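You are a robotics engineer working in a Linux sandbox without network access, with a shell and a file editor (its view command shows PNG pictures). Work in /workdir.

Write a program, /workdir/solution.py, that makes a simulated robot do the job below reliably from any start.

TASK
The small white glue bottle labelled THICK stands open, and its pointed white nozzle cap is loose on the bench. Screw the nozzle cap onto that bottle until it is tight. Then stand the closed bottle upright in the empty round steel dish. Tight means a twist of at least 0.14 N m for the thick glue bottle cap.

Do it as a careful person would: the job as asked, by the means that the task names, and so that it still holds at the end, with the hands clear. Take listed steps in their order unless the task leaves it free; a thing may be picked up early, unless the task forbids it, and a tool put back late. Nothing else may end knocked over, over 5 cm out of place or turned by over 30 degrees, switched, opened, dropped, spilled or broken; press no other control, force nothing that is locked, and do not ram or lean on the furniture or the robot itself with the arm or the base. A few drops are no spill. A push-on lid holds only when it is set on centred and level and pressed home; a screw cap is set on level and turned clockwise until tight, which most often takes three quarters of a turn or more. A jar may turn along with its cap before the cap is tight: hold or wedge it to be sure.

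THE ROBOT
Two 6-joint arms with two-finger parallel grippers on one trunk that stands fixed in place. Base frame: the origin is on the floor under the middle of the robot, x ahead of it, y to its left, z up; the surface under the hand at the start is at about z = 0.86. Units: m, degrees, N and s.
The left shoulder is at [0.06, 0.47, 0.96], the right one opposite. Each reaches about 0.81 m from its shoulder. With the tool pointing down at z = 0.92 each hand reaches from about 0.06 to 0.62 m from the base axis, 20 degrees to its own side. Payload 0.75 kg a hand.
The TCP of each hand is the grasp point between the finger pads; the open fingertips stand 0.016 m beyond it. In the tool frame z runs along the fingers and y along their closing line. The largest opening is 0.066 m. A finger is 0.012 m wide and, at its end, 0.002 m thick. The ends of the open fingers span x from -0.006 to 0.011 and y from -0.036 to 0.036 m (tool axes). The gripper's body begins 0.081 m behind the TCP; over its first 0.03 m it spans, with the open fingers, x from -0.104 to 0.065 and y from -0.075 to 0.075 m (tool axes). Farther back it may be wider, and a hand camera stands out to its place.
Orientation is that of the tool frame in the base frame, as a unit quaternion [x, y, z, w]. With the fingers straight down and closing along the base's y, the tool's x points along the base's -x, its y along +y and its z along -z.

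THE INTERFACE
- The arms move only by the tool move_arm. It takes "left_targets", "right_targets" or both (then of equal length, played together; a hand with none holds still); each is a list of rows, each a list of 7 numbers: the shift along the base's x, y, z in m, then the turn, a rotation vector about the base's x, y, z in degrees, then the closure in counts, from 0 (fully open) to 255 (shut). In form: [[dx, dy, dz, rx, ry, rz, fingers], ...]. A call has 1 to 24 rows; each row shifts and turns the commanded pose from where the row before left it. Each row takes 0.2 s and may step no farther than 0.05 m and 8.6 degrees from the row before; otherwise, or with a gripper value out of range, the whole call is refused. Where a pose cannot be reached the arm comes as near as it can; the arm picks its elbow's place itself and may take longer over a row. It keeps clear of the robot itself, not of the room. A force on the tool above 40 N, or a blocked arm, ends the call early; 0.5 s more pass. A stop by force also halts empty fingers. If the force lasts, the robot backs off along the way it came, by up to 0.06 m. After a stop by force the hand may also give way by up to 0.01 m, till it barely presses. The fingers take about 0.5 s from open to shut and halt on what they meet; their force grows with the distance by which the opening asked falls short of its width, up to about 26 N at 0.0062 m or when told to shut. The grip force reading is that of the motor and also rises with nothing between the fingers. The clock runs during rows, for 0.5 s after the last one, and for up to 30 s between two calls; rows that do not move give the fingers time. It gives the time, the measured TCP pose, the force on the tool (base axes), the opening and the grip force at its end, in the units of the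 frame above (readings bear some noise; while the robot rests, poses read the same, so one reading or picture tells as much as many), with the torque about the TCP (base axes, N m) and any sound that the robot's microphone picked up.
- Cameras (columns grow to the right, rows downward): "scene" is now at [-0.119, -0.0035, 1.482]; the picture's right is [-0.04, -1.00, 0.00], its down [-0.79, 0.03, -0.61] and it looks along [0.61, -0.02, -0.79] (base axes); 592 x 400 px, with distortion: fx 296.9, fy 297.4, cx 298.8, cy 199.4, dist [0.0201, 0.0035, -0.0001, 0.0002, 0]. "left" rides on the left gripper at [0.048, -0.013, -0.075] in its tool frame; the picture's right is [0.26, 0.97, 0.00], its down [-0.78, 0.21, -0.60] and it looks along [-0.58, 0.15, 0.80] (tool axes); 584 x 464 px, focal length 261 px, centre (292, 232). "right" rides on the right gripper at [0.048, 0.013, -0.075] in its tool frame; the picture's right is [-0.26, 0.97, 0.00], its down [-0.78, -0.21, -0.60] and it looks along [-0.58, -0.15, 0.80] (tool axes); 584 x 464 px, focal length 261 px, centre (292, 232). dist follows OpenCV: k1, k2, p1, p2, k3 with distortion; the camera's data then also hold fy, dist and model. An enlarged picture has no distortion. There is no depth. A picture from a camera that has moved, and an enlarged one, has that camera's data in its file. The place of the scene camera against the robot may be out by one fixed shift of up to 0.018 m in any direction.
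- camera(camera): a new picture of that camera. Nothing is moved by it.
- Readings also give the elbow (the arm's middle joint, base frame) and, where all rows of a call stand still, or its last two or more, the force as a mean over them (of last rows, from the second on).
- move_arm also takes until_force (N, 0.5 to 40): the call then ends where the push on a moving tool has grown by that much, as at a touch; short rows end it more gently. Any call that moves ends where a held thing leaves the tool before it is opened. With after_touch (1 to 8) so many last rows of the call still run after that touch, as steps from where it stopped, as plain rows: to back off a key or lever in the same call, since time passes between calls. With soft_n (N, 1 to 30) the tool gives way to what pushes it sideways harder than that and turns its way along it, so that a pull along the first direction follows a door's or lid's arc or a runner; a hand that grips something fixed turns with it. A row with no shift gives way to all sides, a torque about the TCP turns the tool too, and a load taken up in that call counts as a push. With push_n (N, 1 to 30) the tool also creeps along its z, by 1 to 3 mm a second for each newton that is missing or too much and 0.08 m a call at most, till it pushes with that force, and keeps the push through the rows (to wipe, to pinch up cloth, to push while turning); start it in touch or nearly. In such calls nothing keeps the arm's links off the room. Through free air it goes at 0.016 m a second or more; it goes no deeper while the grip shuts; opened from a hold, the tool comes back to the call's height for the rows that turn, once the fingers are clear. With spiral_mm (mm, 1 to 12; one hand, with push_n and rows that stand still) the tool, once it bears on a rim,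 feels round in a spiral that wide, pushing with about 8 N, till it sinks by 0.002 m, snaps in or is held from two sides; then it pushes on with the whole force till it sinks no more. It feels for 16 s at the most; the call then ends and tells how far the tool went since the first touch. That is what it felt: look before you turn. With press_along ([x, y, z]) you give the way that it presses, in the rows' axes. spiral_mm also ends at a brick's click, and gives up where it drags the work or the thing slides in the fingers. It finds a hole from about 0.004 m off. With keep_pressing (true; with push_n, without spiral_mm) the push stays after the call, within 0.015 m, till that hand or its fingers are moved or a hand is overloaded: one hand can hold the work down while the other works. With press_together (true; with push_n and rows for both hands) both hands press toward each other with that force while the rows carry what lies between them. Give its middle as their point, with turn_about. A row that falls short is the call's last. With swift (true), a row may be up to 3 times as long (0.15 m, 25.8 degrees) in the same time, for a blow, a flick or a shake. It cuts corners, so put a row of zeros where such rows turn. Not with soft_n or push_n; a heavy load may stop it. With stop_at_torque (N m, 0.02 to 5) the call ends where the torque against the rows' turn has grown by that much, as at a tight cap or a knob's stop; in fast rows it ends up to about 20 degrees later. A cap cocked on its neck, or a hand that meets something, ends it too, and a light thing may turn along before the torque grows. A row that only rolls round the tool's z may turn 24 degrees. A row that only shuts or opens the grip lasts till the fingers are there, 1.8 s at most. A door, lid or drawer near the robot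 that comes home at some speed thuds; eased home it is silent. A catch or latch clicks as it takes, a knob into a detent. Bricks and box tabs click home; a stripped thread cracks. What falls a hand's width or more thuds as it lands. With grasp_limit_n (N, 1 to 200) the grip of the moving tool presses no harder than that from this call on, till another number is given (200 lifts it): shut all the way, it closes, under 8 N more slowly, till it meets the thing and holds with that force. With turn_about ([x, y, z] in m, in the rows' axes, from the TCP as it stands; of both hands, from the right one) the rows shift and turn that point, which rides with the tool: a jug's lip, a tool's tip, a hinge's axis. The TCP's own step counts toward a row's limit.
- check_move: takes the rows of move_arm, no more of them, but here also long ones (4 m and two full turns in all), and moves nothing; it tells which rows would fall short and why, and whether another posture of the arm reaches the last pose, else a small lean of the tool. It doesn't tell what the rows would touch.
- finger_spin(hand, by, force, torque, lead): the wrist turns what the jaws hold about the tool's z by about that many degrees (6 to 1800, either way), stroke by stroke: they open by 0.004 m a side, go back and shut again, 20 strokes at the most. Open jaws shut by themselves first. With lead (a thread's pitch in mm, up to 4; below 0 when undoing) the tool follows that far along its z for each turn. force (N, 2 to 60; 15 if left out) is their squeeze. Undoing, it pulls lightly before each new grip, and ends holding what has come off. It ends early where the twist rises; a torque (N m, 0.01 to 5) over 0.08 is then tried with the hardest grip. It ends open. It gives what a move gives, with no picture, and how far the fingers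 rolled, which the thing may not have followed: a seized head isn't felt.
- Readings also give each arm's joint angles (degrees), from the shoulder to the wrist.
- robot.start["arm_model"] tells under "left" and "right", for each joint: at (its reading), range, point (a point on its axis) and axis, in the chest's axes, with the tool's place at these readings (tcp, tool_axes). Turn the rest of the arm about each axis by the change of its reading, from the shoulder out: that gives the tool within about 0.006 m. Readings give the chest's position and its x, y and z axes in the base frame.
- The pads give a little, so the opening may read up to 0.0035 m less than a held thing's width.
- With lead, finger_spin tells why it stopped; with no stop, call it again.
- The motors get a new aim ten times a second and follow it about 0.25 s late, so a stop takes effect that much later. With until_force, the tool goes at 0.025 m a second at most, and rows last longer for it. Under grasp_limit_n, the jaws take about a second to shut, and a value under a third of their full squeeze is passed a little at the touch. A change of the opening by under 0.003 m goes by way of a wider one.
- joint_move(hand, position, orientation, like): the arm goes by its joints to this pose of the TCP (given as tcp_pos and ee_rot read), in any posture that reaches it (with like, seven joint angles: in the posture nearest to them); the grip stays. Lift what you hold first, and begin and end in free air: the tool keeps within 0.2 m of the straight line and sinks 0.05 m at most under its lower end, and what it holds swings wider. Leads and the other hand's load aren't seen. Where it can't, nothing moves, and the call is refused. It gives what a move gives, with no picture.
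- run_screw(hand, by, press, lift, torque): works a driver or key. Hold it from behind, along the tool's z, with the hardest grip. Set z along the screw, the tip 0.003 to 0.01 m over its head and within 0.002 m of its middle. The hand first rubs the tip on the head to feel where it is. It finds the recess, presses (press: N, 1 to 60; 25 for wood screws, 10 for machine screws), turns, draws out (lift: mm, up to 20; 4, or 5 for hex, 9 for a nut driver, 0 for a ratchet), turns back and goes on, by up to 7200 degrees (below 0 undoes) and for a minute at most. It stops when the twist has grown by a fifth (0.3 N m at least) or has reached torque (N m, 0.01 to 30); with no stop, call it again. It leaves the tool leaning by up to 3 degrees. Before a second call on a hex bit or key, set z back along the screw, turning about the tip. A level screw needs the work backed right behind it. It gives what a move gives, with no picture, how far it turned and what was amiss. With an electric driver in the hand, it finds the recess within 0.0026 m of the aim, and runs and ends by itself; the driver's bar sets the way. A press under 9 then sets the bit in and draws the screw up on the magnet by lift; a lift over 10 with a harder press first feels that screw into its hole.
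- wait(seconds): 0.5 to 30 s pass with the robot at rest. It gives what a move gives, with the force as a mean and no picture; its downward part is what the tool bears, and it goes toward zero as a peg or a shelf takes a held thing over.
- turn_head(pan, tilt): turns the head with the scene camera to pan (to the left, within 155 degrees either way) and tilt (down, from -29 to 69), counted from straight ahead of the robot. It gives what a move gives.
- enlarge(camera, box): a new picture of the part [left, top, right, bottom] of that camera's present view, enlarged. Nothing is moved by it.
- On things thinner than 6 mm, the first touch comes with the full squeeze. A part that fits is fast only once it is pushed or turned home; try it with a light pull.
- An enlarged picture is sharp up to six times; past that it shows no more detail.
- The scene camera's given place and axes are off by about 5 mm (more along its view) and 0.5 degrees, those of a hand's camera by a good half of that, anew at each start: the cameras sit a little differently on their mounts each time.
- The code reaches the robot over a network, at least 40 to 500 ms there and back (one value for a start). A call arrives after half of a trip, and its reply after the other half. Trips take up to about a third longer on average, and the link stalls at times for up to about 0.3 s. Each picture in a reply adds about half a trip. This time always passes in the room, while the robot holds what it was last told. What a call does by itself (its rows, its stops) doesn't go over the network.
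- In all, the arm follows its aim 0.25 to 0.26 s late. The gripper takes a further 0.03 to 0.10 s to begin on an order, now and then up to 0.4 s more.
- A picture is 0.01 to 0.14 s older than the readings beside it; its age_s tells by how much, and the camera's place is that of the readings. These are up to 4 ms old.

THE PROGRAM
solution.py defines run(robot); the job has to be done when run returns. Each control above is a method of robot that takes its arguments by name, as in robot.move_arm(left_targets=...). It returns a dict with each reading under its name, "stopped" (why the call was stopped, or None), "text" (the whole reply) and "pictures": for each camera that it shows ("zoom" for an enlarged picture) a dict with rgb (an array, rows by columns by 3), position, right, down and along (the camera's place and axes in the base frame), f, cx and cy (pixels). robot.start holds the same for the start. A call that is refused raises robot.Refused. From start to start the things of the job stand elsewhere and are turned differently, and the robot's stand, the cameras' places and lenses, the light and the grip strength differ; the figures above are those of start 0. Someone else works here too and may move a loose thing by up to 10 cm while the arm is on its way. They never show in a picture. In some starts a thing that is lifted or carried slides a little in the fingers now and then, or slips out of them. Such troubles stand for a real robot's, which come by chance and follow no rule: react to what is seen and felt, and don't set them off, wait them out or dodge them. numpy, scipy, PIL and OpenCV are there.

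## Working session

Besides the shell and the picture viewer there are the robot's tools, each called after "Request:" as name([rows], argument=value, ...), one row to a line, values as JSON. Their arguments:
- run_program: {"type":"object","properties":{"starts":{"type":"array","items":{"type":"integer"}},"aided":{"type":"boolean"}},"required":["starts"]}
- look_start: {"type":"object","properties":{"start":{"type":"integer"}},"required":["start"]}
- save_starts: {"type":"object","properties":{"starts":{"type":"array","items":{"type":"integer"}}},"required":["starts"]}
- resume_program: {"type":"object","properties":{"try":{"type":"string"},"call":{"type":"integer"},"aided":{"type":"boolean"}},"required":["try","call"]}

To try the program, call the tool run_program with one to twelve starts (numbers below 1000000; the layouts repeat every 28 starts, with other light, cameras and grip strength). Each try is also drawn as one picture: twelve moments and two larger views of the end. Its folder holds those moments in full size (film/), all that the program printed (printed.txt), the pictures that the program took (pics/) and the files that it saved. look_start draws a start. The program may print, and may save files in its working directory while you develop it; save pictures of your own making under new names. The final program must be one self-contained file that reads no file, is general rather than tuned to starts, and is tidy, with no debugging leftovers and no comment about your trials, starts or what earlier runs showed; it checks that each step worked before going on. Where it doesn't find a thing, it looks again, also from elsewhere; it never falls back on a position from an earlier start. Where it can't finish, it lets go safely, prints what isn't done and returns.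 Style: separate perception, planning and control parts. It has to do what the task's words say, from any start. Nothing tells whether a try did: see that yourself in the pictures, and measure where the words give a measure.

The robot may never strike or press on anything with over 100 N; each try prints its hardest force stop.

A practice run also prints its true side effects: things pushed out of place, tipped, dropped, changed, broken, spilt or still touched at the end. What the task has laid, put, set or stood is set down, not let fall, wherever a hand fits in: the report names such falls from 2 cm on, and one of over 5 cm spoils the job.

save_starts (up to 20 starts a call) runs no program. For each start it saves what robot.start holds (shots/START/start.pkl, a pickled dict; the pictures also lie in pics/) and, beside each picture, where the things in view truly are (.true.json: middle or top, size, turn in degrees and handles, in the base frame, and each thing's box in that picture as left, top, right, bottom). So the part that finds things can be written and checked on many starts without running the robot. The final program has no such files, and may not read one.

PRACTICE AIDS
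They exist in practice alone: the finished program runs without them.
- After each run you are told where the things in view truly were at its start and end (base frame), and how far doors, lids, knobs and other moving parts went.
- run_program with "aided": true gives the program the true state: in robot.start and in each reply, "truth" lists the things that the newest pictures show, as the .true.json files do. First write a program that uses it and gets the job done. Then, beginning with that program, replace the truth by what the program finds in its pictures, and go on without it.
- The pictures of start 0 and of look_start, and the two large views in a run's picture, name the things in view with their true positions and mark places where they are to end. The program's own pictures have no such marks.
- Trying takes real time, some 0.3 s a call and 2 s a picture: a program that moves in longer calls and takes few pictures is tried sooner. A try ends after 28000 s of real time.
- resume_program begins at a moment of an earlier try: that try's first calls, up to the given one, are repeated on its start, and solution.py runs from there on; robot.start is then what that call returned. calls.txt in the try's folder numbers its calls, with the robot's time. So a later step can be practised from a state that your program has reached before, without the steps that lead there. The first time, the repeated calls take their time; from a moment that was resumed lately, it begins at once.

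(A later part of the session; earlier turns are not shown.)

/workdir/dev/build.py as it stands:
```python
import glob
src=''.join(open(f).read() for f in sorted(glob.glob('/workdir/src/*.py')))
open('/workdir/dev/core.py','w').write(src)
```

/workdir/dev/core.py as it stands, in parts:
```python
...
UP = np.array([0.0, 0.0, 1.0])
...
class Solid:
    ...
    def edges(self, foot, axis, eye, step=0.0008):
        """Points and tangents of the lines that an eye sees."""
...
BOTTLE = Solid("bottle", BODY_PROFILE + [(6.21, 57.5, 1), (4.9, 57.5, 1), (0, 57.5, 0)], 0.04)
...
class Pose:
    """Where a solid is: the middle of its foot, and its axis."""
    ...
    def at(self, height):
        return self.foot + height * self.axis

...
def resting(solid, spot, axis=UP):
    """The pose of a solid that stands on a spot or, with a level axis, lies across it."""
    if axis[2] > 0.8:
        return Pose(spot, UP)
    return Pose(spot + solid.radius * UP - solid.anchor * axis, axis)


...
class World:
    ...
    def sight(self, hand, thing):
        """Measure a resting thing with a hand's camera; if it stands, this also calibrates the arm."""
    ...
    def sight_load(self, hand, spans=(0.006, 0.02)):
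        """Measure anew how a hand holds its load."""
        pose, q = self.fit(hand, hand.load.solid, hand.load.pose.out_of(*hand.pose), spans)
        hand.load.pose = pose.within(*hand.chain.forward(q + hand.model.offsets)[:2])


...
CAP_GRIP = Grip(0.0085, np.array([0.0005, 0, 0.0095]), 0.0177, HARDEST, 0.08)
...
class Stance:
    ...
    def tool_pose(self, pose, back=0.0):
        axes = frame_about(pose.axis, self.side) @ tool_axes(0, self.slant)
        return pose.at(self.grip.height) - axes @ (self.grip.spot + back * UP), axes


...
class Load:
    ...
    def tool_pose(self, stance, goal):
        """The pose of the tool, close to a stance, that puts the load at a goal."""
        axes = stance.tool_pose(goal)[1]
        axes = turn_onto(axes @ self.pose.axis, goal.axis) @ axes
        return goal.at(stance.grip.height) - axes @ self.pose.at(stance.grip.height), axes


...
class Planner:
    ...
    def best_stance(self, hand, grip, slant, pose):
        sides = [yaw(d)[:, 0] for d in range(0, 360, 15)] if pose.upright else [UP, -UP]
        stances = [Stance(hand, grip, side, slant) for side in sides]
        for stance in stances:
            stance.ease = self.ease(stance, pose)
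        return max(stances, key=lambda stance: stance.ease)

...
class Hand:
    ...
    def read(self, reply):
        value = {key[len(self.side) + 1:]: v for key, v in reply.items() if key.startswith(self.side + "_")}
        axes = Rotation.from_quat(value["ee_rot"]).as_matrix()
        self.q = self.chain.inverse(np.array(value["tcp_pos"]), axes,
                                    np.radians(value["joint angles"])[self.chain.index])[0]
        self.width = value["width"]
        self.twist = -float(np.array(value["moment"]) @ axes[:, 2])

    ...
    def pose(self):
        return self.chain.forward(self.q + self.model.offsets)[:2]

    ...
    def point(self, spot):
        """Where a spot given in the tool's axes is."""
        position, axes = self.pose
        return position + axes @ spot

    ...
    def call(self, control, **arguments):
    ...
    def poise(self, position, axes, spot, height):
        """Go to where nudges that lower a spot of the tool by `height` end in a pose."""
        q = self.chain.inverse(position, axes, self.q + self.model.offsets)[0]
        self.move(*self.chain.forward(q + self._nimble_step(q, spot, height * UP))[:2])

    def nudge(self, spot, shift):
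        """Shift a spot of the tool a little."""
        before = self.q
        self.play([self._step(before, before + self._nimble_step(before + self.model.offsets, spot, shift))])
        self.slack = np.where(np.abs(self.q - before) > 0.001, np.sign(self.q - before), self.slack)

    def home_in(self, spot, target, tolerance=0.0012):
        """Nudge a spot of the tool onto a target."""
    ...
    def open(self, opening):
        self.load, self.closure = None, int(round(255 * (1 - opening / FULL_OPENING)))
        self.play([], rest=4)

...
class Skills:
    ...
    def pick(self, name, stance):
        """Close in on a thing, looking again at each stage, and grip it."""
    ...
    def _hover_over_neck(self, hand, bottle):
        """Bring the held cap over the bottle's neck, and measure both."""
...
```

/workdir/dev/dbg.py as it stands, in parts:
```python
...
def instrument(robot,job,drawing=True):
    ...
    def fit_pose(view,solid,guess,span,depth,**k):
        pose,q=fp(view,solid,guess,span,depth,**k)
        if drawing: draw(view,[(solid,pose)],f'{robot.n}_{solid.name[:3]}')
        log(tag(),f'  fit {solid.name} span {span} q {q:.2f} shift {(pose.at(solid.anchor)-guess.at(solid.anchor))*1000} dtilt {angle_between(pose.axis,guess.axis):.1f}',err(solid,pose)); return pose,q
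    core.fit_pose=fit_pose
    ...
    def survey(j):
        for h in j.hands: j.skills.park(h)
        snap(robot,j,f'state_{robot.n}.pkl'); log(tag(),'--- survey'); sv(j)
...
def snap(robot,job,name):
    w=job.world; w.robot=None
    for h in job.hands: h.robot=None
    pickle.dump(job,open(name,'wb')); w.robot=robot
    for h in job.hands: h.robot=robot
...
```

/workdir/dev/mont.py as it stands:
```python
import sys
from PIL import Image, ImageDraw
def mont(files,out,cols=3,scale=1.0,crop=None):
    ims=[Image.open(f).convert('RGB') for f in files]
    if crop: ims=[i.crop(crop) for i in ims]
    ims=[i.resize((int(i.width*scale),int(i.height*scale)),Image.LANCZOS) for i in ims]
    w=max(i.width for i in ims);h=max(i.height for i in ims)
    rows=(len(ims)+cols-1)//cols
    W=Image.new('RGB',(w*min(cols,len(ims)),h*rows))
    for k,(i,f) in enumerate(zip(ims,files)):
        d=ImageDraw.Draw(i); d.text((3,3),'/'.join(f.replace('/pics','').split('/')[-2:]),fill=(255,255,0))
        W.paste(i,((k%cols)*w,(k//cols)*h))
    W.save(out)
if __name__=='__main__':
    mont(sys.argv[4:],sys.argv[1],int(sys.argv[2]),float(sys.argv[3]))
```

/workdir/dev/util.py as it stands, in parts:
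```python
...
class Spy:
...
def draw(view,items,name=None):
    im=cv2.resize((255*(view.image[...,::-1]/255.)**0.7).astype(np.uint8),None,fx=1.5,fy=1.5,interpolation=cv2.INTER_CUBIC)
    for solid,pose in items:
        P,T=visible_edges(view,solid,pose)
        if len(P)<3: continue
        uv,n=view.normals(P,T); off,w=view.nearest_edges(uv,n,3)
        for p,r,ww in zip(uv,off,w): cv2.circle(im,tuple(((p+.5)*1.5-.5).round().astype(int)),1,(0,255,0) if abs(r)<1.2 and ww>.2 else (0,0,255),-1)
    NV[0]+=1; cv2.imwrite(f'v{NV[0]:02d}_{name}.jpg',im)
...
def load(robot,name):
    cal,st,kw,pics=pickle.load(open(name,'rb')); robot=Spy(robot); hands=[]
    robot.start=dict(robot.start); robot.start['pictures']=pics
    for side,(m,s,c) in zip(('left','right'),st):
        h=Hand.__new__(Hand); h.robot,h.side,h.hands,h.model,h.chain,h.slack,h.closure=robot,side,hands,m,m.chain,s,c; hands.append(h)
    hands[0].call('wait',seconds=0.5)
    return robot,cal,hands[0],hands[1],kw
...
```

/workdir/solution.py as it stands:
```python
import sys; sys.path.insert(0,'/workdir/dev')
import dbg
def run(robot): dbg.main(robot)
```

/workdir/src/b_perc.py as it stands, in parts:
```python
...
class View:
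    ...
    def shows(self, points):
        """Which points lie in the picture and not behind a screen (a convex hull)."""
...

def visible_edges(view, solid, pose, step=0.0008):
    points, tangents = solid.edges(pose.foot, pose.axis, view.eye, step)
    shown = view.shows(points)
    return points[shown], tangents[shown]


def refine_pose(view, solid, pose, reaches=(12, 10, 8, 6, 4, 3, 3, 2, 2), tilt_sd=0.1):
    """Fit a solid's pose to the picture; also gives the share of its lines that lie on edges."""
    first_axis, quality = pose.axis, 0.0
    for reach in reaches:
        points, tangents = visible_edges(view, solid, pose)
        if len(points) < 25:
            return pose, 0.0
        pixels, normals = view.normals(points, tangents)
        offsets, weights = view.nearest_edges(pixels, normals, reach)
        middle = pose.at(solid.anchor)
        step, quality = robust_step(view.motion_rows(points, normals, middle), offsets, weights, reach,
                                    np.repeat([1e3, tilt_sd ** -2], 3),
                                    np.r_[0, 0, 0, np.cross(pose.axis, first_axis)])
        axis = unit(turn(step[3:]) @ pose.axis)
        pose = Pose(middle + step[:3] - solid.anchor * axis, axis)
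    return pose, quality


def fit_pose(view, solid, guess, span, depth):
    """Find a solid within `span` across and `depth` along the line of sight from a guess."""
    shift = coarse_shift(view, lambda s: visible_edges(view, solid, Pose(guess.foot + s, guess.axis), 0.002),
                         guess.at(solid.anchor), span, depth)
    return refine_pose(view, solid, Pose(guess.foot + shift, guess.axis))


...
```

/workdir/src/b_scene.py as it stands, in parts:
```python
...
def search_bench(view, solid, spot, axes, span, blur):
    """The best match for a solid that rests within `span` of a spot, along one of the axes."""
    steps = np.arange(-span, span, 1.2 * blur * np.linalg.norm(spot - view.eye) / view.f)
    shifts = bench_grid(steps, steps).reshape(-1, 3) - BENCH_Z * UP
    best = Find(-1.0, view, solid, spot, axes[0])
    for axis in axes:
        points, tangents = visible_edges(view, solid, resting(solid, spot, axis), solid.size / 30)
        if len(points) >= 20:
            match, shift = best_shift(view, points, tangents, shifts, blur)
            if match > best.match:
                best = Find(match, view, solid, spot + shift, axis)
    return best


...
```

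```bash
cd /workdir && git add -A src dev && git commit -qm "first full run" ; cat runs/023_start16/log.txt | cut -c1-200
```

```text
[4 t7.8] travel left to [ 247.   470.1 1050. ] miss [-1.2  3.3  7.1] q [ -2. -33. 121.   1.  92.  -2.]
[6 t] fingers [-2.24  1.26  0.48] 1.00
[7 t14.8] travel right to [ 247.  -469.9 1050. ] miss [-1.5  0.6  6.4] q [ -1. -34. 121.   1.  92.  -1.]
[9 t] fingers [-0.99  4.68 -2.19] 0.85
[9 t] --- survey
[12 t] _best_find dish up=True dish 0.95 [324.62  67.49] [0. 0. 1.] err [ 9.62 -0.51  0.75] truetilt 0
[12 t] _best_find bottle up=True bottle 0.68 [414.27 -77.97] [0. 0. 1.] err [13.27 -2.97 -0.25] truetilt 0
[12 t] _best_find cap up=True cap 0.82 [ 361.03 -134.45] [0. 0. 1.] err [11.03 -4.45  0.32] truetilt 0
[14 t31.5] travel right to [ 361.38 -134.1   958.  ] miss [  0.12  -4.9  -10.7 ] q [48. 21. 83. -0. 78.  3.]
[15 t] _best_find cap up=True cap 0.84 [ 361.13 -133.98] [0. 0. 1.] err [11.13 -3.98  0.32] truetilt 0
[16 t]   fit cap span 0.05 q 0.96 shift [-3.38 10.02 -0.04] dtilt 5.0 err [7.1  5.63 0.26] truetilt 0
[16 t] sight mark 4 cost 10 off [-1.59  0.11  0.2   4.07  2.29  0.85] err [-4.5   1.71  0.17] truetilt 0
[18 t]   fit cap span 0.015 q 0.97 shift [-0.48  0.39 -0.38] dtilt 0.3 err [-5.02  2.1  -0.21] truetilt 0
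[18 t] sight mark 4 cost 11 off [-1.62  0.04  0.27  4.16  2.47 -0.42] err [-5.76  1.1   0.16] truetilt 0
[20 t]   fit cap span 0.015 q 0.94 shift [-0.25  0.24 -0.86] dtilt 0.1 err [-6.02  1.35 -0.7 ] truetilt 0
[20 t] sight mark 4 cost 14 off [-1.64 -0.03  0.27  4.2   2.56 -0.46] err [-6.06  1.04  0.32] truetilt 0
[22 t38.7] home_in [ 0.45 -0.06 -0.64]
[23 t41.1] shut right w 16.3 f 24.1
[23 t41.1] pick cap slant 90 ease 1.00 w 16.3 foot [ 0.16  0.02 17.78]
[24 t45.4] travel right to [397.65 -73.55 960.28] miss [ 4.19  0.01 -3.82] q [ 50.  38.  53.  -3.  88. -90.]
[25 t]   fit cap span 0.006 q 0.80 shift [-0.96  0.57 -0.97] dtilt 0.6 err [-6.09  1.03 -0.97] truetilt 2
[25 t] sight_load foot [-1.17 -0.2  18.71] axis [-0.02  0.   -1.  ] w 16.3
[26 t] _best_find bottle up=True bottle 0.66 [396.78 -74.61] [0. 0. 1.] err [-4.22  0.39 -0.25] truetilt 0
[27 t]   fit bottle span 0.015 q 0.96 shift [-2.92 -0.36  0.47] dtilt 0.3 err [-6.38  1.04  0.22] truetilt 0
[27 t] sight mark 3 cost 15 off [-1.69  0.07  0.2   4.1   2.42 -0.51] err [-5.11  0.97 -0.59] truetilt 0
[29 t]   fit cap span 0.006 q 0.86 shift [ 0.23 -1.3   0.15] dtilt 0.4 err [-4.79  1.04 -1.04] truetilt 1
[29 t] sight_load foot [-0.94 -0.16 18.38] axis [-0.01  0.   -1.  ] w 16.3
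[30 t]   fit bottle span 0.015 q 0.89 shift [ 0.16 -0.1  -0.  ] dtilt 0.0 err [-4.96  0.87 -0.59] truetilt 0
[30 t] sight mark 3 cost 15 off [-1.68  0.07  0.2   4.1   2.4  -0.56] err [-5.03  0.97 -0.63] truetilt 0
[41 t59.6] lower [ 0.49 -0.11 -0.44] tilt 1.1 F [14.6, 20.0, 7.8]
[42 t61.8] roll 50 tcp [396.69 -75.37 935.14] twist 0.04
[44 t]   fit body span 0.02 q 0.94 shift [ 1.98  3.75 -8.39] dtilt 0.4 err [-5.09  1.23 -0.18] truetilt 0
[44 t] _lift_bottle False
[45 t66.4] travel right to [396.77 -74.87 960.49] miss [ -1.44   0.85 -12.32] q [ 51.  36.  57.  -3.  86. -90.]
[46 t]   fit cap span 0.006 q 0.77 shift [ 0.37 -1.13 -0.28] dtilt 0.9 err [-4.99  0.64 -1.15] truetilt 2
[46 t] sight_load foot [-0.97 -0.3  18.2 ] axis [ 0.    0.01 -1.  ] w 16.3
[47 t] _best_find bottle up=True bottle 0.59 [398.18 -73.63] [0. 0. 1.] err [-5.82  0.37 -0.25] truetilt 0
[48 t]   fit bottle span 0.015 q 0.87 shift [ 2.73  1.19 -0.18] dtilt 0.0 err [-5.29  1.17 -0.8 ] truetilt 0
[48 t] sight mark 5 cost 15 off [-1.68  0.05  0.22  4.09  2.41 -0.54] err [-5.34  1.06 -0.56] truetilt 0
[50 t]   fit cap span 0.006 q 0.81 shift [ 0.14 -0.34 -0.75] dtilt 1.0 err [-5.32  1.54 -1.12] truetilt 1
[50 t] sight_load foot [-1.22 -0.26 18.73] axis [-0.01  0.   -1.  ] w 16.3
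[51 t]   fit bottle span 0.015 q 0.92 shift [0.13 0.18 0.28] dtilt 0.1 err [-5.21  1.22 -0.29] truetilt 0
[51 t] sight mark 5 cost 16 off [-1.69  0.08  0.21  4.11  2.39 -0.68] err [-5.19  1.26 -0.68] truetilt 0
[63 t81.7] lower [-0.12  0.3  -0.64] tilt 1.6 F [14.0, 18.4, 9.6]
[64 t83.8] roll 50 tcp [401.16 -71.66 934.95] twist 0.07
[67 t]   fit body span 0.02 q 0.92 shift [ -0.46  -2.96 -10.34] dtilt 1.9 err [-4.47  0.97 -0.45] truetilt 0
[67 t] _lift_bottle False
[68 t89.3] travel right to [399.78 -73.84 960.78] miss [  1.96  -2.   -11.87] q [ 50.  36.  57.  -3.  85. -90.]
[69 t]   fit cap span 0.006 q 0.80 shift [ 0.84 -1.32  0.27] dtilt 1.1 err [-4.29  0.85 -1.21] truetilt 1
[69 t] sight_load foot [-1.   -0.29 18.22] axis [ 0.01  0.01 -1.  ] w 16.0
[70 t] _best_find bottle up=True bottle 0.69 [403.27 -72.81] [0. 0. 1.] err [-4.73  1.19 -0.25] truetilt 0
[71 t]   fit bottle span 0.015 q 0.86 shift [4.79 0.03 0.13] dtilt 0.1 err [-4.42  1.3  -0.55] truetilt 0
[71 t] sight mark 6 cost 16 off [-1.69  0.09  0.2   4.1   2.38 -0.68] err [-4.37  1.33 -0.72] truetilt 0
[73 t]   fit cap span 0.006 q 0.85 shift [ 0.32 -0.89 -0.26] dtilt 0.9 err [-4.46  1.11 -1.74] truetilt 1
[73 t] sight_load foot [-0.98 -0.06 18.37] axis [-0.01 -0.   -1.  ] w 16.0
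[74 t]   fit bottle span 0.015 q 0.89 shift [-0.08  0.01  0.12] dtilt 0.1 err [-4.46  1.35 -0.59] truetilt 0
[74 t] sight mark 6 cost 16 off [-1.69  0.09  0.2   4.1   2.37 -0.7 ] err [-4.37  1.36 -0.75] truetilt 0
[84 t102.7] lower [-0.11  0.19 -4.76] tilt 1.1 F [5.6, 6.5, 6.1]
[85 t104.8] roll 50 tcp [405.93 -72.81 928.98] twist 0.03
[86 t108.2] roll 100 tcp [406.66 -72.29 927.61] twist 0.03
[89 t]   fit body span 0.02 q 0.90 shift [-0.35 -0.7  10.94] dtilt 0.7 err [-4.34  0.7  -1.25] truetilt 1
[89 t] _lift_bottle True
[89 t] twisting_stances [0.34 0.03 0.96] [-0.2  -0.54  0.82]
[91 t119.5] travel right to [343.29  29.89 966.06] miss [ 1.77 -0.04 -1.33] q [  60.   25.   78.    4.   44. -152.]
[92 t]   fit closed bottle span 0.006 q 0.80 shift [ 0.54 -1.28  1.67] dtilt 0.7 err [-4.07  0.71  1.12] truetilt 32
[92 t] sight_load foot [ 0.58 -0.19 66.95] axis [-0.02  0.   -1.  ] w 16.5
[96 t124.0] mean_twist -0.037 q6 -149
[100 t128.1] mean_twist 0.103 q6 -147
[104 t132.3] mean_twist -0.020 q6 -144
[108 t136.4] mean_twist -0.006 q6 -141
[110 t143.2] travel left to [352.25 142.33 978.43] miss [ 1.15 -0.83 -8.93] q [  28.    7.  119.   76.   52. -123.]
[111 t]   fit body span 0.04 q 0.85 shift [ -8.43  -4.89 -10.99] dtilt 1.7 err [-13.02  -3.88  -9.08] truetilt 31
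[113 t]   fit body span 0.015 q 0.82 shift [ 1.38 -1.3   1.83] dtilt 0.2 err [-10.63  -5.18  -7.25] truetilt 31
[115 t]   fit body span 0.01 q 0.71 shift [1.19 0.89 0.96] dtilt 1.1 err [-9.45 -4.27 -6.28] truetilt 31
[117 t]   fit body span 0.006 q 0.74 shift [ 1.25 -0.55  0.62] dtilt 0.4 err [-8.19 -4.83 -4.67] truetilt 31
[118 t151.0] home_in [ 0.17 -0.78 -1.17]
[119 t153.6] shut left w 26.2 f 24.0
[127 t161.8] mean_twist 0.137 q6 -125
[133 t168.2] mean_twist 0.141 q6 -120
[139 t174.5] mean_twist -0.029 q6 -117
[145 t181.0] mean_twist 0.072 q6 -112
[154 t190.2] mean_twist 0.106 q6 -91
[164 t200.4] mean_twist 0.089 q6 -65
[170 t206.7] mean_twist -0.041 q6 -61
[182 t218.9] mean_twist 0.082 q6 -25
[188 t225.2] mean_twist 0.246 q6 -20
[203 t241.2] mean_twist 0.214 q6 -20
[207 t251.9] travel left to [ 233.39  470.1  1050.  ] miss [ 0.41 -0.7   8.6 ] q [  1. -36. 122.  -1.  93.   1.]
[208 t255.0] travel right to [313.01 -40.5  956.95] miss [ 2.01  1.1  12.33] q [61. 28. 66. -5. 81.  1.]
[209 t]   fit closed bottle span 0.006 q 0.95 shift [ 1.14  0.19 -0.96] dtilt 2.1 err [-3.37  1.93 -0.6 ] truetilt 3
[209 t] sight_load foot [-2.13  0.27 67.97] axis [ 0.02 -0.01 -1.  ] w 16.4
[218 t264.6] lower [ 0.52  1.01 -1.08] tilt 1.1 F [7.2, 16.0, 18.8]
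[223 t276.7] travel right to [ 233.39 -469.9  1050.  ] miss [-1.75  0.84 16.85] q [  2. -37. 121.  -4.  91.   1.]
[223 t276.7] --- survey
[226 t] _best_find dish up=True dish 0.95 [309.62  68.71] [0. 0. 1.] err [-5.38  0.71  0.75] truetilt 0
[226 t] _best_find bottle up=True closed bottle 0.73 [313.23 -41.24] [0. 0. 1.] err [-4.77  0.76  0.  ] truetilt 0
[226 t] transfer left slant 75 ease 1.00 goal [0.31 0.07 0.86] [0. 0. 1.]
[229 t289.2] travel left to [301.71 -21.28 994.49] miss [  4.09  -2.82 -12.19] q [64. 31. 61. -1. 74.  4.]
[230 t] _best_find closed bottle up=True None
[231 t]   fit closed bottle span 0.05 q 0.98 shift [11.53  3.66 -3.16] dtilt 3.0 err [ 7.2   5.14 -3.13] truetilt 0
[231 t] sight mark 8 cost 19 off [-0.22 -0.14 -0.05  2.32 -1.3   0.78] err [ 1.73 -5.26 -0.33] truetilt 0
[233 t]   fit closed bottle span 0.015 q 0.96 shift [-0.14 -0.25  0.23] dtilt 0.1 err [ 1.62 -5.53 -0.09] truetilt 0
[233 t] sight mark 8 cost 19 off [-0.39 -0.12 -0.05  2.72 -1.25 -0.63] err [ 1.56 -5.31 -0.37] truetilt 0
[235 t]   fit closed bottle span 0.015 q 0.97 shift [-0.01 -0.06 -0.07] dtilt 0.0 err [ 1.55 -5.36 -0.44] truetilt 0
[235 t] sight mark 8 cost 19 off [-0.4  -0.13 -0.04  2.74 -1.27 -0.7 ] err [ 1.59 -5.35 -0.35] truetilt 0
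[238 t298.6] home_in [0.17 0.7  0.05]
[239 t301.8] shut left w 29.2 f 14.3
[239 t301.8] pick bottle slant 75 ease 1.00 w 29.2 foot [12.7  -0.34 33.52]
[240 t305.3] travel left to [316.91  61.72 947.37] miss [  2.27   0.84 -15.7 ] q [58. 19. 91. -2. 58. -2.]
[241 t]   fit closed bottle span 0.006 q 0.89 shift [0.27 0.04 0.13] dtilt 0.2 err [ 2.54 -5.7   0.19] truetilt 2
[241 t] sight_load foot [13.33  0.25 32.92] axis [-0.28  0.   -0.96] w 29.2
[242 t] _best_find dish up=True dish 0.64 [314.22  64.13] [0. 0. 1.] err [-0.78 -3.87  0.75] truetilt 0
[243 t]   fit dish span 0.015 q 0.54 shift [ 1.6  -2.32 -2.74] dtilt 3.3 err [ 1.53 -6.25 -2.33] truetilt 0
[243 t] sight mark 7 cost 59 off [-0.46  0.18 -0.45  2.72 -1.19 -0.84] err [ 2.53 -6.31 -0.41] truetilt 0
[253 t318.0] lower [ 0.52 -1.53  2.27] tilt 1.7 F [7.5, -13.1, 16.0]
[258 t329.9] travel left to [ 239.96  470.1  1050.  ] miss [ 0.89 -2.85 12.32] q [  2. -35. 121.  -3.  94.   2.]
[258 t329.9] --- survey
[261 t] _best_find dish up=True dish 0.92 [316.3   62.85] [0. 0. 1.] err [ 1.3  -5.15  0.75] truetilt 0
[261 t] _best_find bottle up=True closed bottle 0.70 [318.62  61.26] [0. 0. 1.] err [ 4.62 -4.74 -4.  ] truetilt 0bash: git: command not found
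```

View /workdir/runs/023_start16/film.png

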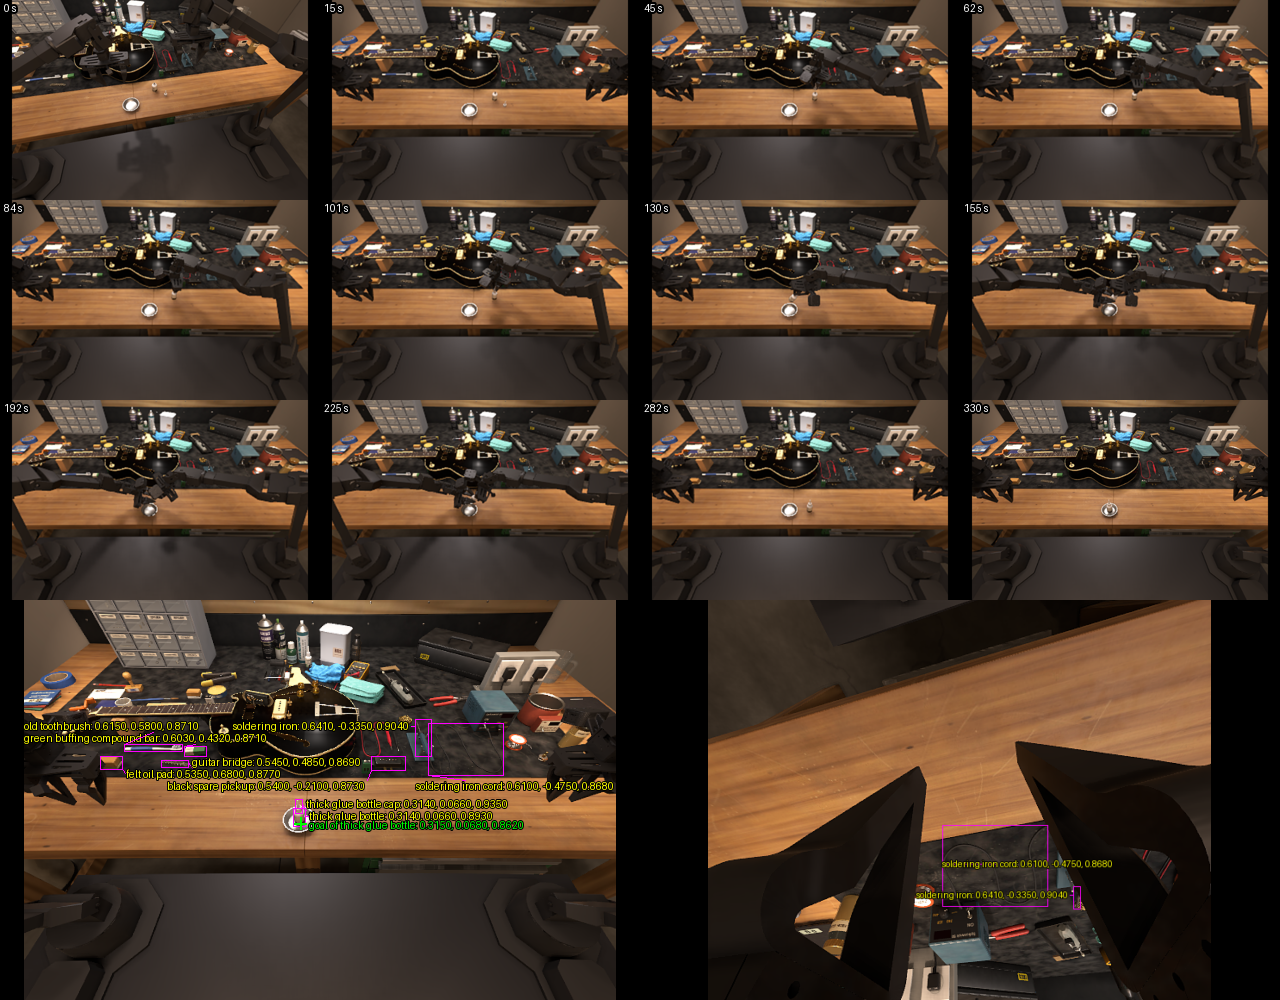

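```bash
cd /workdir && mkdir -p bak && cp -r src bak/src_01 && ls runs/023_start16/pics | wc -l; ls -l --time-style=full-iso runs/023_start16/pics/*.png | awk '{print $7,$9}' | sed 's/runs.*pics.//' | cut -c4-11,19- | head -70 | column -c 200; ls -l --time-style=full-iso runs/023_start16/v*.jpg | awk '{print $7,$9}' | sed 's/runs.*16.//' | cut -c4-11,19- | column -c 200; awk '{print $4}' runs/023_start16/calls.txt | sort | uniq -c
```

```text
100
      1 camera
     46 enlarge
    141 move_arm
      1 turn_head
     72 waitbash: column: command not found
bash: column: command not found
```

```bash
cd /workdir && ls -l --time-style=full-iso runs/023_start16/v*.jpg runs/023_start16/state*| awk '{print $7,$9}' | sed 's/runs.*16.//' | cut -c4-8,19- | sort | paste -sd' '; ls runs/023_start16/pics | head -12 | paste -sd' '; cat runs/023_start16/pics/016_zoom.true.json 2>/dev/null | head -c 600; grep -h "cap \[" runs/014_start16/printed.txt runs/015_start16/printed.txt runs/016_start16/printed.txt | head -0; tail -n +3 runs/016_start16/solution.py; cut -c1-180 runs/016_start16/printed.txt | head -60
```

```text
21:37 state_9.pkl 22:05 cap.jpg 22:09 v02_18_cap.jpg 22:12 v03_20_cap.jpg 22:28 v04_25_cap.jpg 22:33 v05_27_bot.jpg 22:37 v06_29_cap.jpg 22:38 v07_30_bot.jpg 23:05 v08_44_bod.jpg 23:11 v09_46_cap.jpg 23:16 v10_48_bot.jpg 23:19 v11_50_cap.jpg 23:20 v12_51_bot.jpg 23:50 v13_67_bod.jpg 23:56 v14_69_cap.jpg 24:00 v15_71_bot.jpg 24:04 73_cap.jpg 24:05 v17_74_bot.jpg 24:37 v18_89_bod.jpg 24:52 v19_92_clo.jpg 25:32 v20_111_bod.jpg 25:39 v21_113_bod.jpg 25:43 v22_115_bod.jpg 25:46 v23_117_bod.jpg 29:13 v24_209_clo.jpg 29:41 state_223.pkl 30:03 v25_231_clo.jpg 30:06 v26_233_clo.jpg 30:10 v27_235_clo.jpg 30:24 v28_241_clo.jpg 30:30 v29_243_dis.jpg 30:58 state_258.pkl
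000_left.json 000_left.png 000_right.json 000_right.png 000_scene.json 000_scene.png 002_scene.json 002_scene.png 007_zoom.json 007_zoom.png 011_zoom.json 011_zoom.png
def jrows(H,steps,rest=1,**o):
    """command increments in joint space"""
    q=H.q.copy(); rows=[]; before=H.chain.forward(q)
    for d in steps:
        q=q+d; after=H.chain.forward(q); rows.append(H._row(before,after)); before=after
    rows+=[H._row(before,before)]*rest
    return H.call('move_arm',**{H.side+'_targets':rows},**o)
def run(robot):
    robot,cal,L,R,kw=load(robot,'/workdir/runs/010_start16/state.pkl')
    b,A=kw['b'],kw['A']; rng=np.random.default_rng(1); tip=np.array([0,0,0.018]); log=[]
    def pt(): p,a=R.pose; return p+a@tip
    def J():
        p,a,j=R.chain.forward(R.q+R.model.offsets); return j[:3]-skew(a@tip)@j[3:]
    res={}
    for trial in range(6):
      for strat in ('slow','slow0','fast'):
        X=b+UP*0.10+np.r_[rng.uniform(-0.03,0.01,2),0]
        R.move(X+UP*0.03-A@tip,A); R.move(X-A@tip,A,rest=2); errs=[]; zs=[]
        def step(T,gain=0.8,n=1,rest=1):
            e=T-pt(); idx=[0,2,4]; d=np.zeros(6); d[idx]=np.linalg.solve(J()[:,idx],e*[gain,gain,1]); q=R.q
            jrows(R,[d/n]*n,rest=rest); log.append((strat,d,R.q-q))
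            errs.append(np.hypot(*(X-pt())[:2])*1000); zs.append((pt()-X)[2]*1000)
        if strat=='fast':
            for i in range(6):
                if np.hypot(*(X-pt())[:2])<0.0006: break
                step(np.r_[X[:2],pt()[2]])
            errs=errs[-1:]; zs=zs[-1:]
            for k in range(2): step(np.r_[X[:2],pt()[2]-0.006],n=2)
        else:
            for i in range(9): step(np.r_[X[:2],pt()[2]-0.002],rest=1 if strat=='slow' else 0,gain=0.8 if strat=='slow' else 0.5)
        print(strat,np.array(errs).round(1),np.array(zs).round(0),'tilt %.1f'%angle_between(R.pose[1][:,2],A[:,2]))
    pickle.dump(log,open('log.pkl','wb'))
slow [0.7 0.9 1.  0.4 0.5 0.4 0.8 1.  0.6] [ -2.  -5.  -6.  -9. -11. -12. -12. -16. -16.] tilt 0.3
slow0 [1.7 1.8 1.8 1.5 0.6 0.6 0.2 0.4 1. ] [  1.  -0.  -1.  -4.  -5.  -5.  -9. -11. -13.] tilt 0.8
fast [0.5 2.5 1.6] [ -4.  -4. -12.] tilt 0.7
slow [0.6 0.4 1.2 0.3 0.8 0.4 0.5 0.4 0.4] [ -3.  -3.  -8.  -8.  -9. -14. -15. -17. -19.] tilt 0.3
slow0 [0.9 0.8 0.6 0.5 0.4 0.6 0.6 0.6 0.8] [  2.  -0.  -2.  -5.  -5.  -7.  -9. -10. -15.] tilt 1.0
fast [0.4 0.9 0.6] [ 0. -6. -9.] tilt 0.4
slow [1.7 1.4 0.9 0.3 0.4 0.8 0.9 1.1 0.9] [ -3.  -5.  -7.  -7.  -8. -10. -13. -16. -16.] tilt 1.1
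slow0 [0.7 0.6 1.  0.3 0.7 0.3 0.5 0.2 0.7] [ -1.  -4.  -4.  -8. -10. -10. -13. -14. -16.] tilt 0.5
fast [0.2 0.5 0.6] [  0.  -5. -11.] tilt 0.2
slow [0.7 0.5 0.4 1.  0.7 0.5 0.9 0.2 0.2] [  1.  -1.  -1.  -1.  -6.  -6. -10. -10. -12.] tilt 1.3
slow0 [1.7 1.8 1.5 1.1 0.6 0.4 0.3 0.4 0.5] [ -1.  -3.  -4.  -7.  -9. -10. -13. -15. -17.] tilt 0.4
fast [1.1 1.4 0.5] [ -0.  -4. -12.] tilt 0.9
slow [0.3 0.2 0.6 0.4 0.3 0.6 0.9 0.4 1. ] [ -3.  -3.  -7.  -7. -10. -12. -15. -15. -19.] tilt 1.0
slow0 [2.5 2.6 2.1 0.7 0.5 0.4 0.5 0.8 0.8] [  1.   1.   0.  -2.  -4.  -4.  -6. -10. -12.] tilt 0.8
fast [0.5 0.4 0.4] [-1. -4. -9.] tilt 0.6
slow [0.4 1.1 0.4 0.6 0.9 0.5 0.8 0.6 0.7] [  2.   1.  -3.  -3.  -7.  -8. -10. -12. -13.] tilt 1.3
slow0 [0.6 0.2 0.3 0.9 1.2 1.3 1.  0.6 0.8] [ -3.  -5.  -5.  -9. -11. -11. -14. -17. -19.] tilt 0.4
fast [0.5 0.5 0.6] [ -1.  -4. -11.] tilt 0.3
```

```bash
cd /workdir && cat >> dev/dbg.py <<'E'
def restore(robot,state,**k):
    robot=Spy(robot); job=pickle.load(open(state,'rb')); job.world.robot=robot
    for h in job.hands: h.robot=robot
    job.hands[0].call('wait',seconds=0.5); instrument(robot,job,**k); return robot,job
E
cat > solution.py <<'E'
import sys; sys.path.insert(0,'/workdir/dev')
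from dbg import *
def run(robot):
    robot,job=restore(robot,'/workdir/runs/023_start16/state_9.pkl'); R=job.right; w=job.world; S=job.skills
    job.survey(); S.pick('cap',job.planner.best_stance(R,CAP_GRIP,90,w.things['cap'].pose)); print('pick',R.load.pose.foot*1000)
    bottle=w.things['bottle']; load=R.load
    stance=S._hover_over_neck(R,bottle)
    R.poise(*load.tool_pose(stance, Pose(bottle.pose.at(BOTTLE.height), UP)), load.pose.foot, 0.008)
    w.sight_load(R); w.sight(R,bottle); R.call('wait',seconds=0.5); snap(robot,job,'hover.pkl'); print('hover at',9+robot.n)
    for off in ((2.2,0),(0,2.2),(-2.2,0),(0,-2.2),(1.5,0),(0,1.5),(-1.5,0),(0,-1.5),(1,0),(0,1),(-1,0),(0,-1),(0,0)):
        neck=bottle.pose.at(BOTTLE.height); T=neck+np.r_[off,0]/1000; spot=load.pose.foot
        R.home_in(spot,T+0.003*UP,0.0008); L=[]
        for i in range(9):
            e=T-R.point(spot); L.append((R.point(spot)-neck)*1000)
            if e[2]>0.003 or (i>2 and L[-3][2]-L[-1][2]<0.3 and e[2]>-0.001): break
            R.nudge(spot,np.r_[0.7*e[:2]*(e[2]<-0.001),-0.0015])
        print(off,' '.join(str(l.round(1)) for l in L[-4:]))
        if L[-1][2]<-2.5: break
        for i in range(8):
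            if R.point(spot)[2]>neck[2]+0.002: break
            R.nudge(spot,0.002*UP)
        w.sight_load(R); w.sight(R,bottle); print('    moved',(bottle.pose.at(BOTTLE.height)-neck)*1000,load.pose.foot*1000)
E
```

```text
(no output)
```

Request:
resume_program(try="023_start16", call=9, aided=true)

```text
start 16: the program crashed; ended at 53 s after 26 calls; force stops 0; side effects: thick glue/cap is still touched; picture: runs/024_start16/film.png
truly, at the start (base frame, m): thick glue bottle middle [0.401, -0.075, 0.889], turned -176.0 degrees; screw dish top [0.315, 0.068, 0.862], turned -175.0 degrees; steel screw dish middle [0.315, 0.068, 0.869], turned -175.0 degrees; thick glue bottle cap middle [0.35, -0.13, 0.881], turned -90.0 degrees; green battery middle [0.51, -0.135, 0.887], turned -90.0 degrees; black spare pickup middle [0.54, -0.21, 0.873], turned -90.0 degrees; bass thumbwheel middle [0.661, 0.112, 0.971], turned to 0.0 degrees (shut 0.0, open 360.0); soldering iron middle [0.641, -0.335, 0.904], turned 0.0 degrees; pickup selector switch middle [0.6, 0.316, 0.967], turned to -0.0 degrees (shut -22.0, open 22.0); soldering iron stand middle [0.63, -0.335, 0.889], turned -90.0 degrees
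truly, at the end (base frame, m): thick glue bottle middle [0.401, -0.075, 0.889], turned -176.0 degrees; screw dish top [0.315, 0.068, 0.862], turned -175.0 degrees; thick glue bottle cap middle [0.092, -0.127, 0.92], turned 32.0 degrees; steel screw dish middle [0.315, 0.068, 0.869], turned -175.0 degrees; guitar bridge middle [0.545, 0.485, 0.869], turned -10.0 degrees; pickup selector switch middle [0.6, 0.316, 0.967], turned to -0.0 degrees (shut -22.0, open 22.0); felt oil pad middle [0.535, 0.68, 0.877], turned -90.0 degrees; green buffing compound bar middle [0.603, 0.432, 0.871], turned -84.0 degrees; green battery middle [0.51, -0.135, 0.887], turned -90.0 degrees; old toothbrush middle [0.615, 0.58, 0.871], turned -88.0 degrees
truly, parts that move: bass thumbwheel turns from 0 (shut) to 360 (open) degrees: 0 at the start, 0 to 0 on the way, 0 at the end; pickup selector switch turns from -22 (shut) to 22 (open) degrees: -0 at the start, -0 to -0 on the way, -0 at the end; tailpiece turns from 0 (shut) to 110 (open) degrees: -0 at the start, -0 to -0 on the way, -0 at the end
pick [ 0.64  0.34 17.06]
Traceback (most recent call last):
  File "solution.py", line 9, in run
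    w.sight_load(R); w.sight(R,bottle); R.call('wait',seconds=0.5); snap(robot,job,'hover.pkl'); print('hover at',9+robot.n)
                     ~~~~~~~^^^^^^^^^^
  File "/workdir/dev/dbg.py", line 13, in g
    try: r=f(*a,**k)
           ~^^^^^^^^
  File "/workdir/dev/core.py", line 796, in sight
    thing.pose, q = self.fit(hand, thing.solid, thing.pose, spans)
                    ~~~~~~~~^^^^^^^^^^^^^^^^^^^^^^^^^^^^^^^^^^^^^^
  File "/workdir/dev/core.py", line 791, in fit
    raise Failure(f"the {hand.side} camera does not show the {solid.name} where it should be")
core.Failure: the right camera does not show the bottle where it should be
```

```bash
cd /workdir && cut -c1-200 runs/024_start16/log.txt; tail -12 runs/024_start16/calls.txt
```

```text
[1 t17.8] --- survey
[4 t] _best_find dish up=True dish 0.95 [324.62  67.49] [0. 0. 1.] err [ 9.62 -0.51  0.75] truetilt 0
[4 t] _best_find bottle up=True bottle 0.68 [ 153.93 -146.62] [0. 0. 1.] err [-247.07  -71.62   -0.25] truetilt 0
[4 t] _best_find cap up=True cap 0.82 [ 361.03 -134.45] [0. 0. 1.] err [11.03 -4.45  0.32] truetilt 0
[6 t29.0] travel right to [ 361.38 -134.1   958.  ] miss [ -1.08  -4.4  -10.9 ] q [48. 21. 83. -0. 77.  3.]
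[7 t] _best_find cap up=True cap 0.85 [ 360.88 -134.37] [0. 0. 1.] err [10.88 -4.37  0.32] truetilt 0
[8 t]   fit cap span 0.05 q 0.96 shift [-3.53 10.26  0.1 ] dtilt 5.1 err [6.94 5.87 0.4 ] truetilt 0
[8 t] sight mark 4 cost 10 off [-1.63  0.11  0.2   4.19  2.28  0.9 ] err [-4.71  2.04  0.18] truetilt 0
[10 t]   fit cap span 0.015 q 0.97 shift [-0.5   0.03 -0.21] dtilt 0.3 err [-5.24  2.05 -0.03] truetilt 0
[10 t] sight mark 4 cost 11 off [-1.63  0.12  0.18  4.15  2.44 -0.37] err [-5.5   1.4   0.14] truetilt 0
[12 t]   fit cap span 0.015 q 0.94 shift [-0.    0.45 -0.74] dtilt 0.1 err [-5.51  1.86 -0.6 ] truetilt 0
[12 t] sight mark 4 cost 13 off [-1.66  0.02  0.3   4.22  2.4  -0.2 ] err [-5.74  1.28 -0.04] truetilt 0
[15 t37.2] home_in [-0.82  0.39  0.3 ]
[16 t39.6] shut right w 16.6 f 23.9
[16 t39.6] pick cap slant 90 ease 1.00 w 16.6 foot [ 0.64  0.34 17.06]
[18 t47.0] travel right to [ 140.66 -140.64  959.21] miss [0.68 1.15 5.63] q [ 76.   0. 108.  -2.  70. -91.]
[19 t]   fit cap span 0.006 q 0.78 shift [-0.04 -0.2  -0.76] dtilt 0.6 err [-5.17  2.92 -0.68] truetilt 2
[19 t] sight_load foot [ 0.11 -0.12 17.47] axis [-0.01 -0.01 -1.  ] w 16.6
[20 t] _best_find bottle up=True None
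[21 t]   fit bottle span 0.015 q 0.05 shift [-16.49   7.78  -3.21] dtilt 2.3 err [-276.14  -58.02   -3.81] truetilt 0
[22 t]   fit bottle span 0.05 q 0.91 shift [-56.62  20.45 -23.88] dtilt 2.9 err [-316.45  -45.13  -24.47] truetilt 0
[22 t] sight mark None cost 13 off [-1.66  0.02  0.3   4.22  2.4  -0.2 ] err [-316.45  -45.13  -24.47] truetilt 0
[24 t]   fit cap span 0.006 q 0.82 shift [ 0.37 -0.77 -0.23] dtilt 0.0 err [-6.02  4.29 -0.18] truetilt 2
[24 t] sight_load foot [ 0.12 -0.12 17.48] axis [-0.01 -0.01 -1.  ] w 16.6
[25 t]   fit bottle span 0.015 q 0.36 shift [-31.23  10.06 -16.05] dtilt 0.5 err [-347.68  -34.97  -40.52] truetilt 0
[26 t]   fit bottle span 0.05 q 0.01 shift [-49.13  24.71  -9.77] dtilt 0.0 err [-365.59  -20.43  -34.25] truetilt 0
[26 t] sight FAIL the right camera does not show the bottle where it should be
24 37.2 s move_arm
25 39.6 s move_arm
26 45.1 s move_arm
27 47.0 s move_arm
28 47.1 s enlarge
29 47.4 s enlarge
30 47.8 s enlarge
31 48.4 s enlarge
32 52.2 s move_arm
33 52.3 s enlarge
34 52.6 s enlarge
35 53.0 s enlarge
```

```bash
cd /workdir && ls runs/024_start16/pics runs/024_start16/*.jpg | paste -sd' '; python3 dev/mont.py /tmp/m.png 3 0.8 $(ls runs/024_start16/pics/*zoom.png | head -3) runs/024_start16/v05*.jpg runs/024_start16/v06*.jpg runs/024_start16/film/11*
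```

```text
runs/024_start16/v01_8_cap.jpg runs/024_start16/v02_10_cap.jpg runs/024_start16/v03_12_cap.jpg runs/024_start16/v04_19_cap.jpg runs/024_start16/v05_21_bot.jpg runs/024_start16/v06_22_bot.jpg runs/024_start16/v07_24_cap.jpg runs/024_start16/v08_25_bot.jpg runs/024_start16/v09_26_bot.jpg  runs/024_start16/pics: 012_zoom.json 012_zoom.png 014_zoom.json 014_zoom.png 015_zoom.json 015_zoom.png 016_zoom.json 016_zoom.png 021_zoom.json 021_zoom.png 022_zoom.json 022_zoom.png 024_zoom.json 024_zoom.png 026_zoom.json 026_zoom.png 035_zoom.json 035_zoom.png 036_zoom.json 036_zoom.png 037_zoom.json 037_zoom.png 038_zoom.json 038_zoom.png 041_zoom.json 041_zoom.png 042_zoom.json 042_zoom.png 043_zoom.json 043_zoom.png
```

View /tmp/m.png

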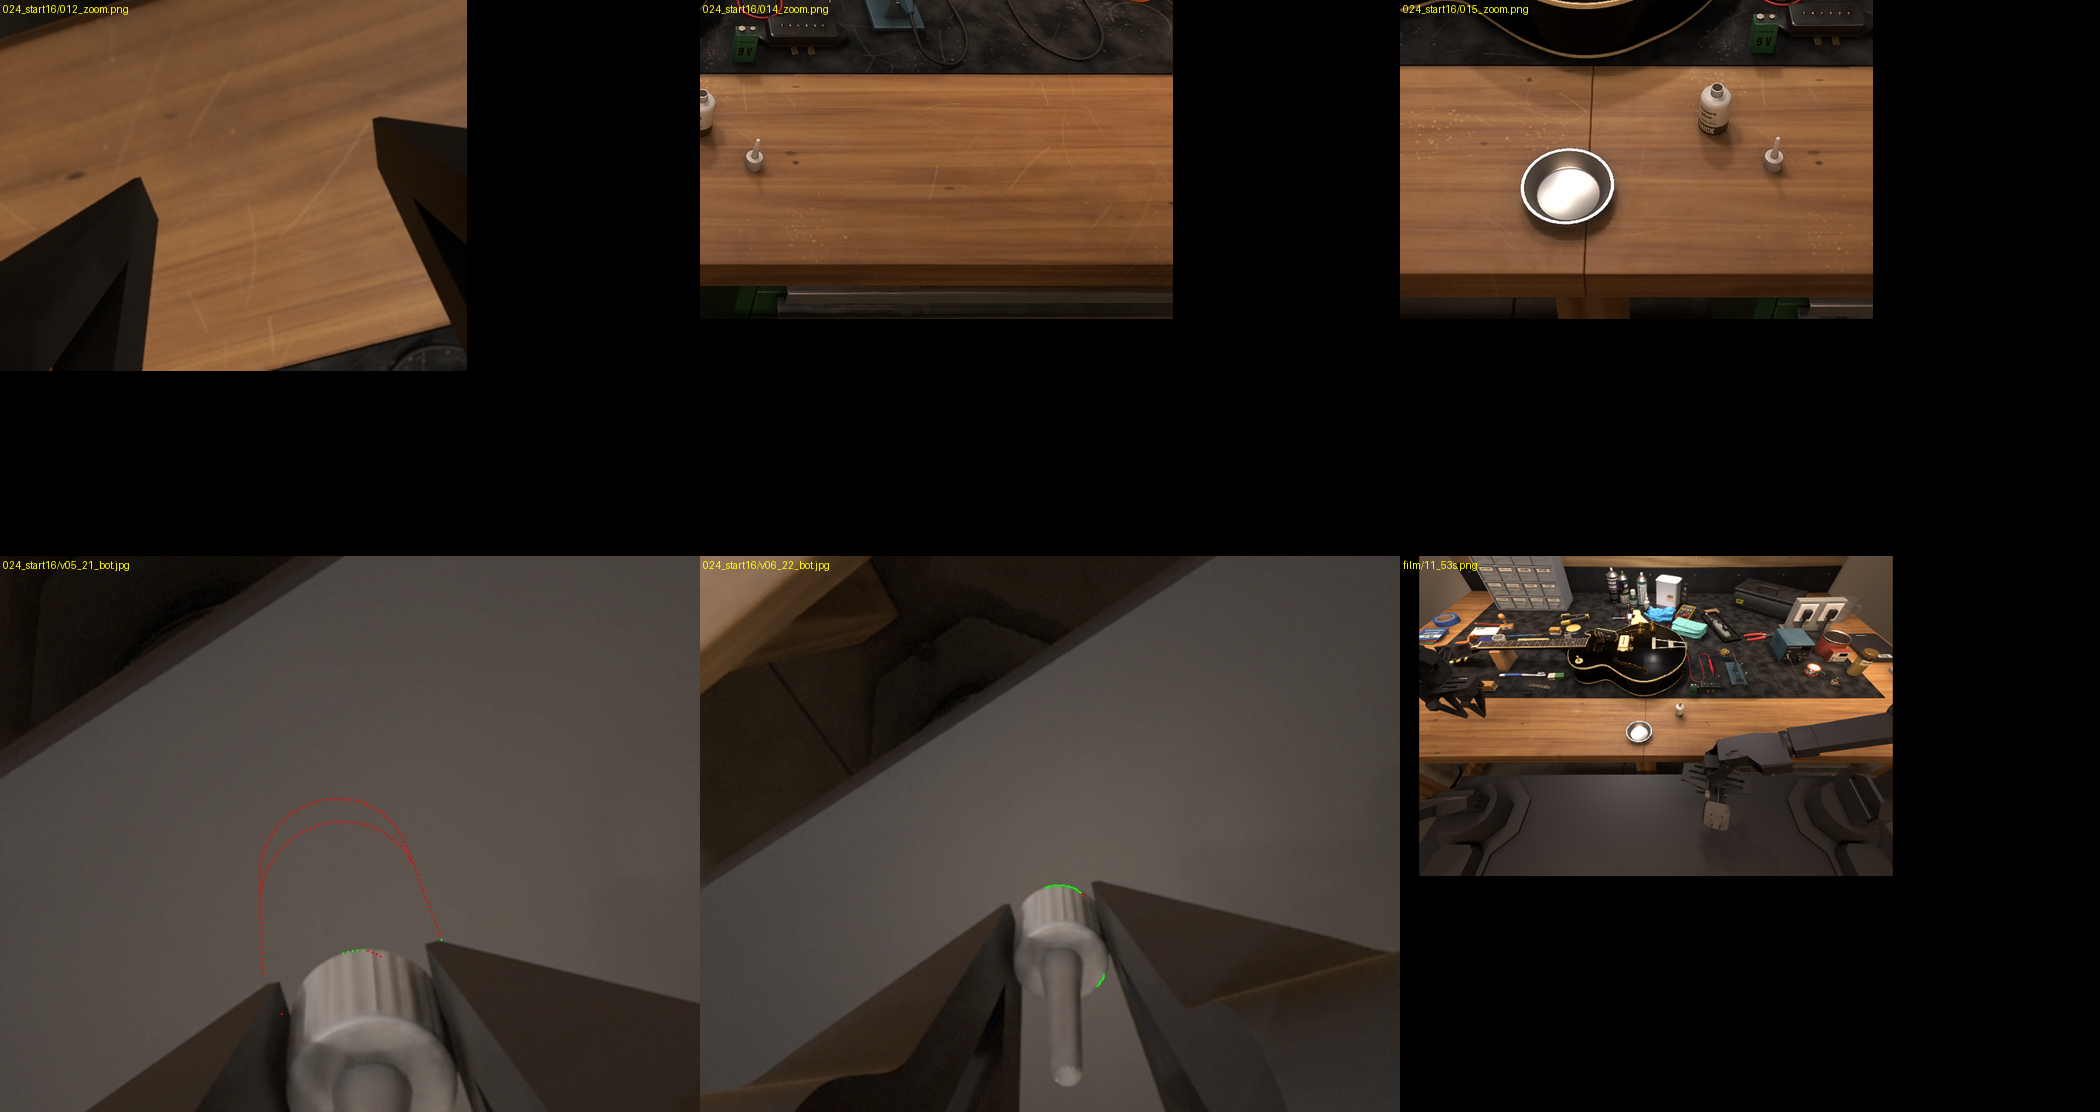

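```bash
cd /workdir && python3 - <<'E'
s=open('src/b_perc.py').read()
s=s.replace('''def visible_edges(view, solid, pose, step=0.0008):
    points, tangents = solid.edges(pose.foot, pose.axis, view.eye, step)
    shown = view.shows(points)
    return points[shown], tangents[shown]
''','''def visible_edges(view, solid, pose, step=0.0008):
    """Points and tangents of a solid's lines in a view, and what share of all its lines they are."""
    points, tangents = solid.edges(pose.foot, pose.axis, view.eye, step)
    shown = view.shows(points)
    return points[shown], tangents[shown], shown.mean()
''')
s=s.replace('''        points, tangents = visible_edges(view, solid, pose)
        if len(points) < 25:
''','''        points, tangents, share = visible_edges(view, solid, pose)
        if share < 0.3:
''')
s=s.replace("Pose(guess.foot + s, guess.axis), 0.002),","Pose(guess.foot + s, guess.axis), 0.002)[:2],")
open('src/b_perc.py','w').write(s)
s=open('src/b_scene.py').read()
s=s.replace('''        points, tangents = visible_edges(view, solid, resting(solid, spot, axis), solid.size / 30)
        if len(points) >= 20:
''','''        points, tangents, share = visible_edges(view, solid, resting(solid, spot, axis), solid.size / 30)
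        if share > 0.8:
''')
open('src/b_scene.py','w').write(s)
s=open('dev/util.py').read()
s=s.replace("P,T=visible_edges(view,solid,pose)","P,T,_=visible_edges(view,solid,pose)")
open('dev/util.py','w').write(s)
s=open('dev/dbg.py').read()
s=s.replace("q {q:.2f} shift","q {q:.2f} share {visible_edges(view,solid,pose)[2]:.2f} shift")
open('dev/dbg.py','w').write(s)
E
python3 dev/build.py
```

```text
(no output)
```

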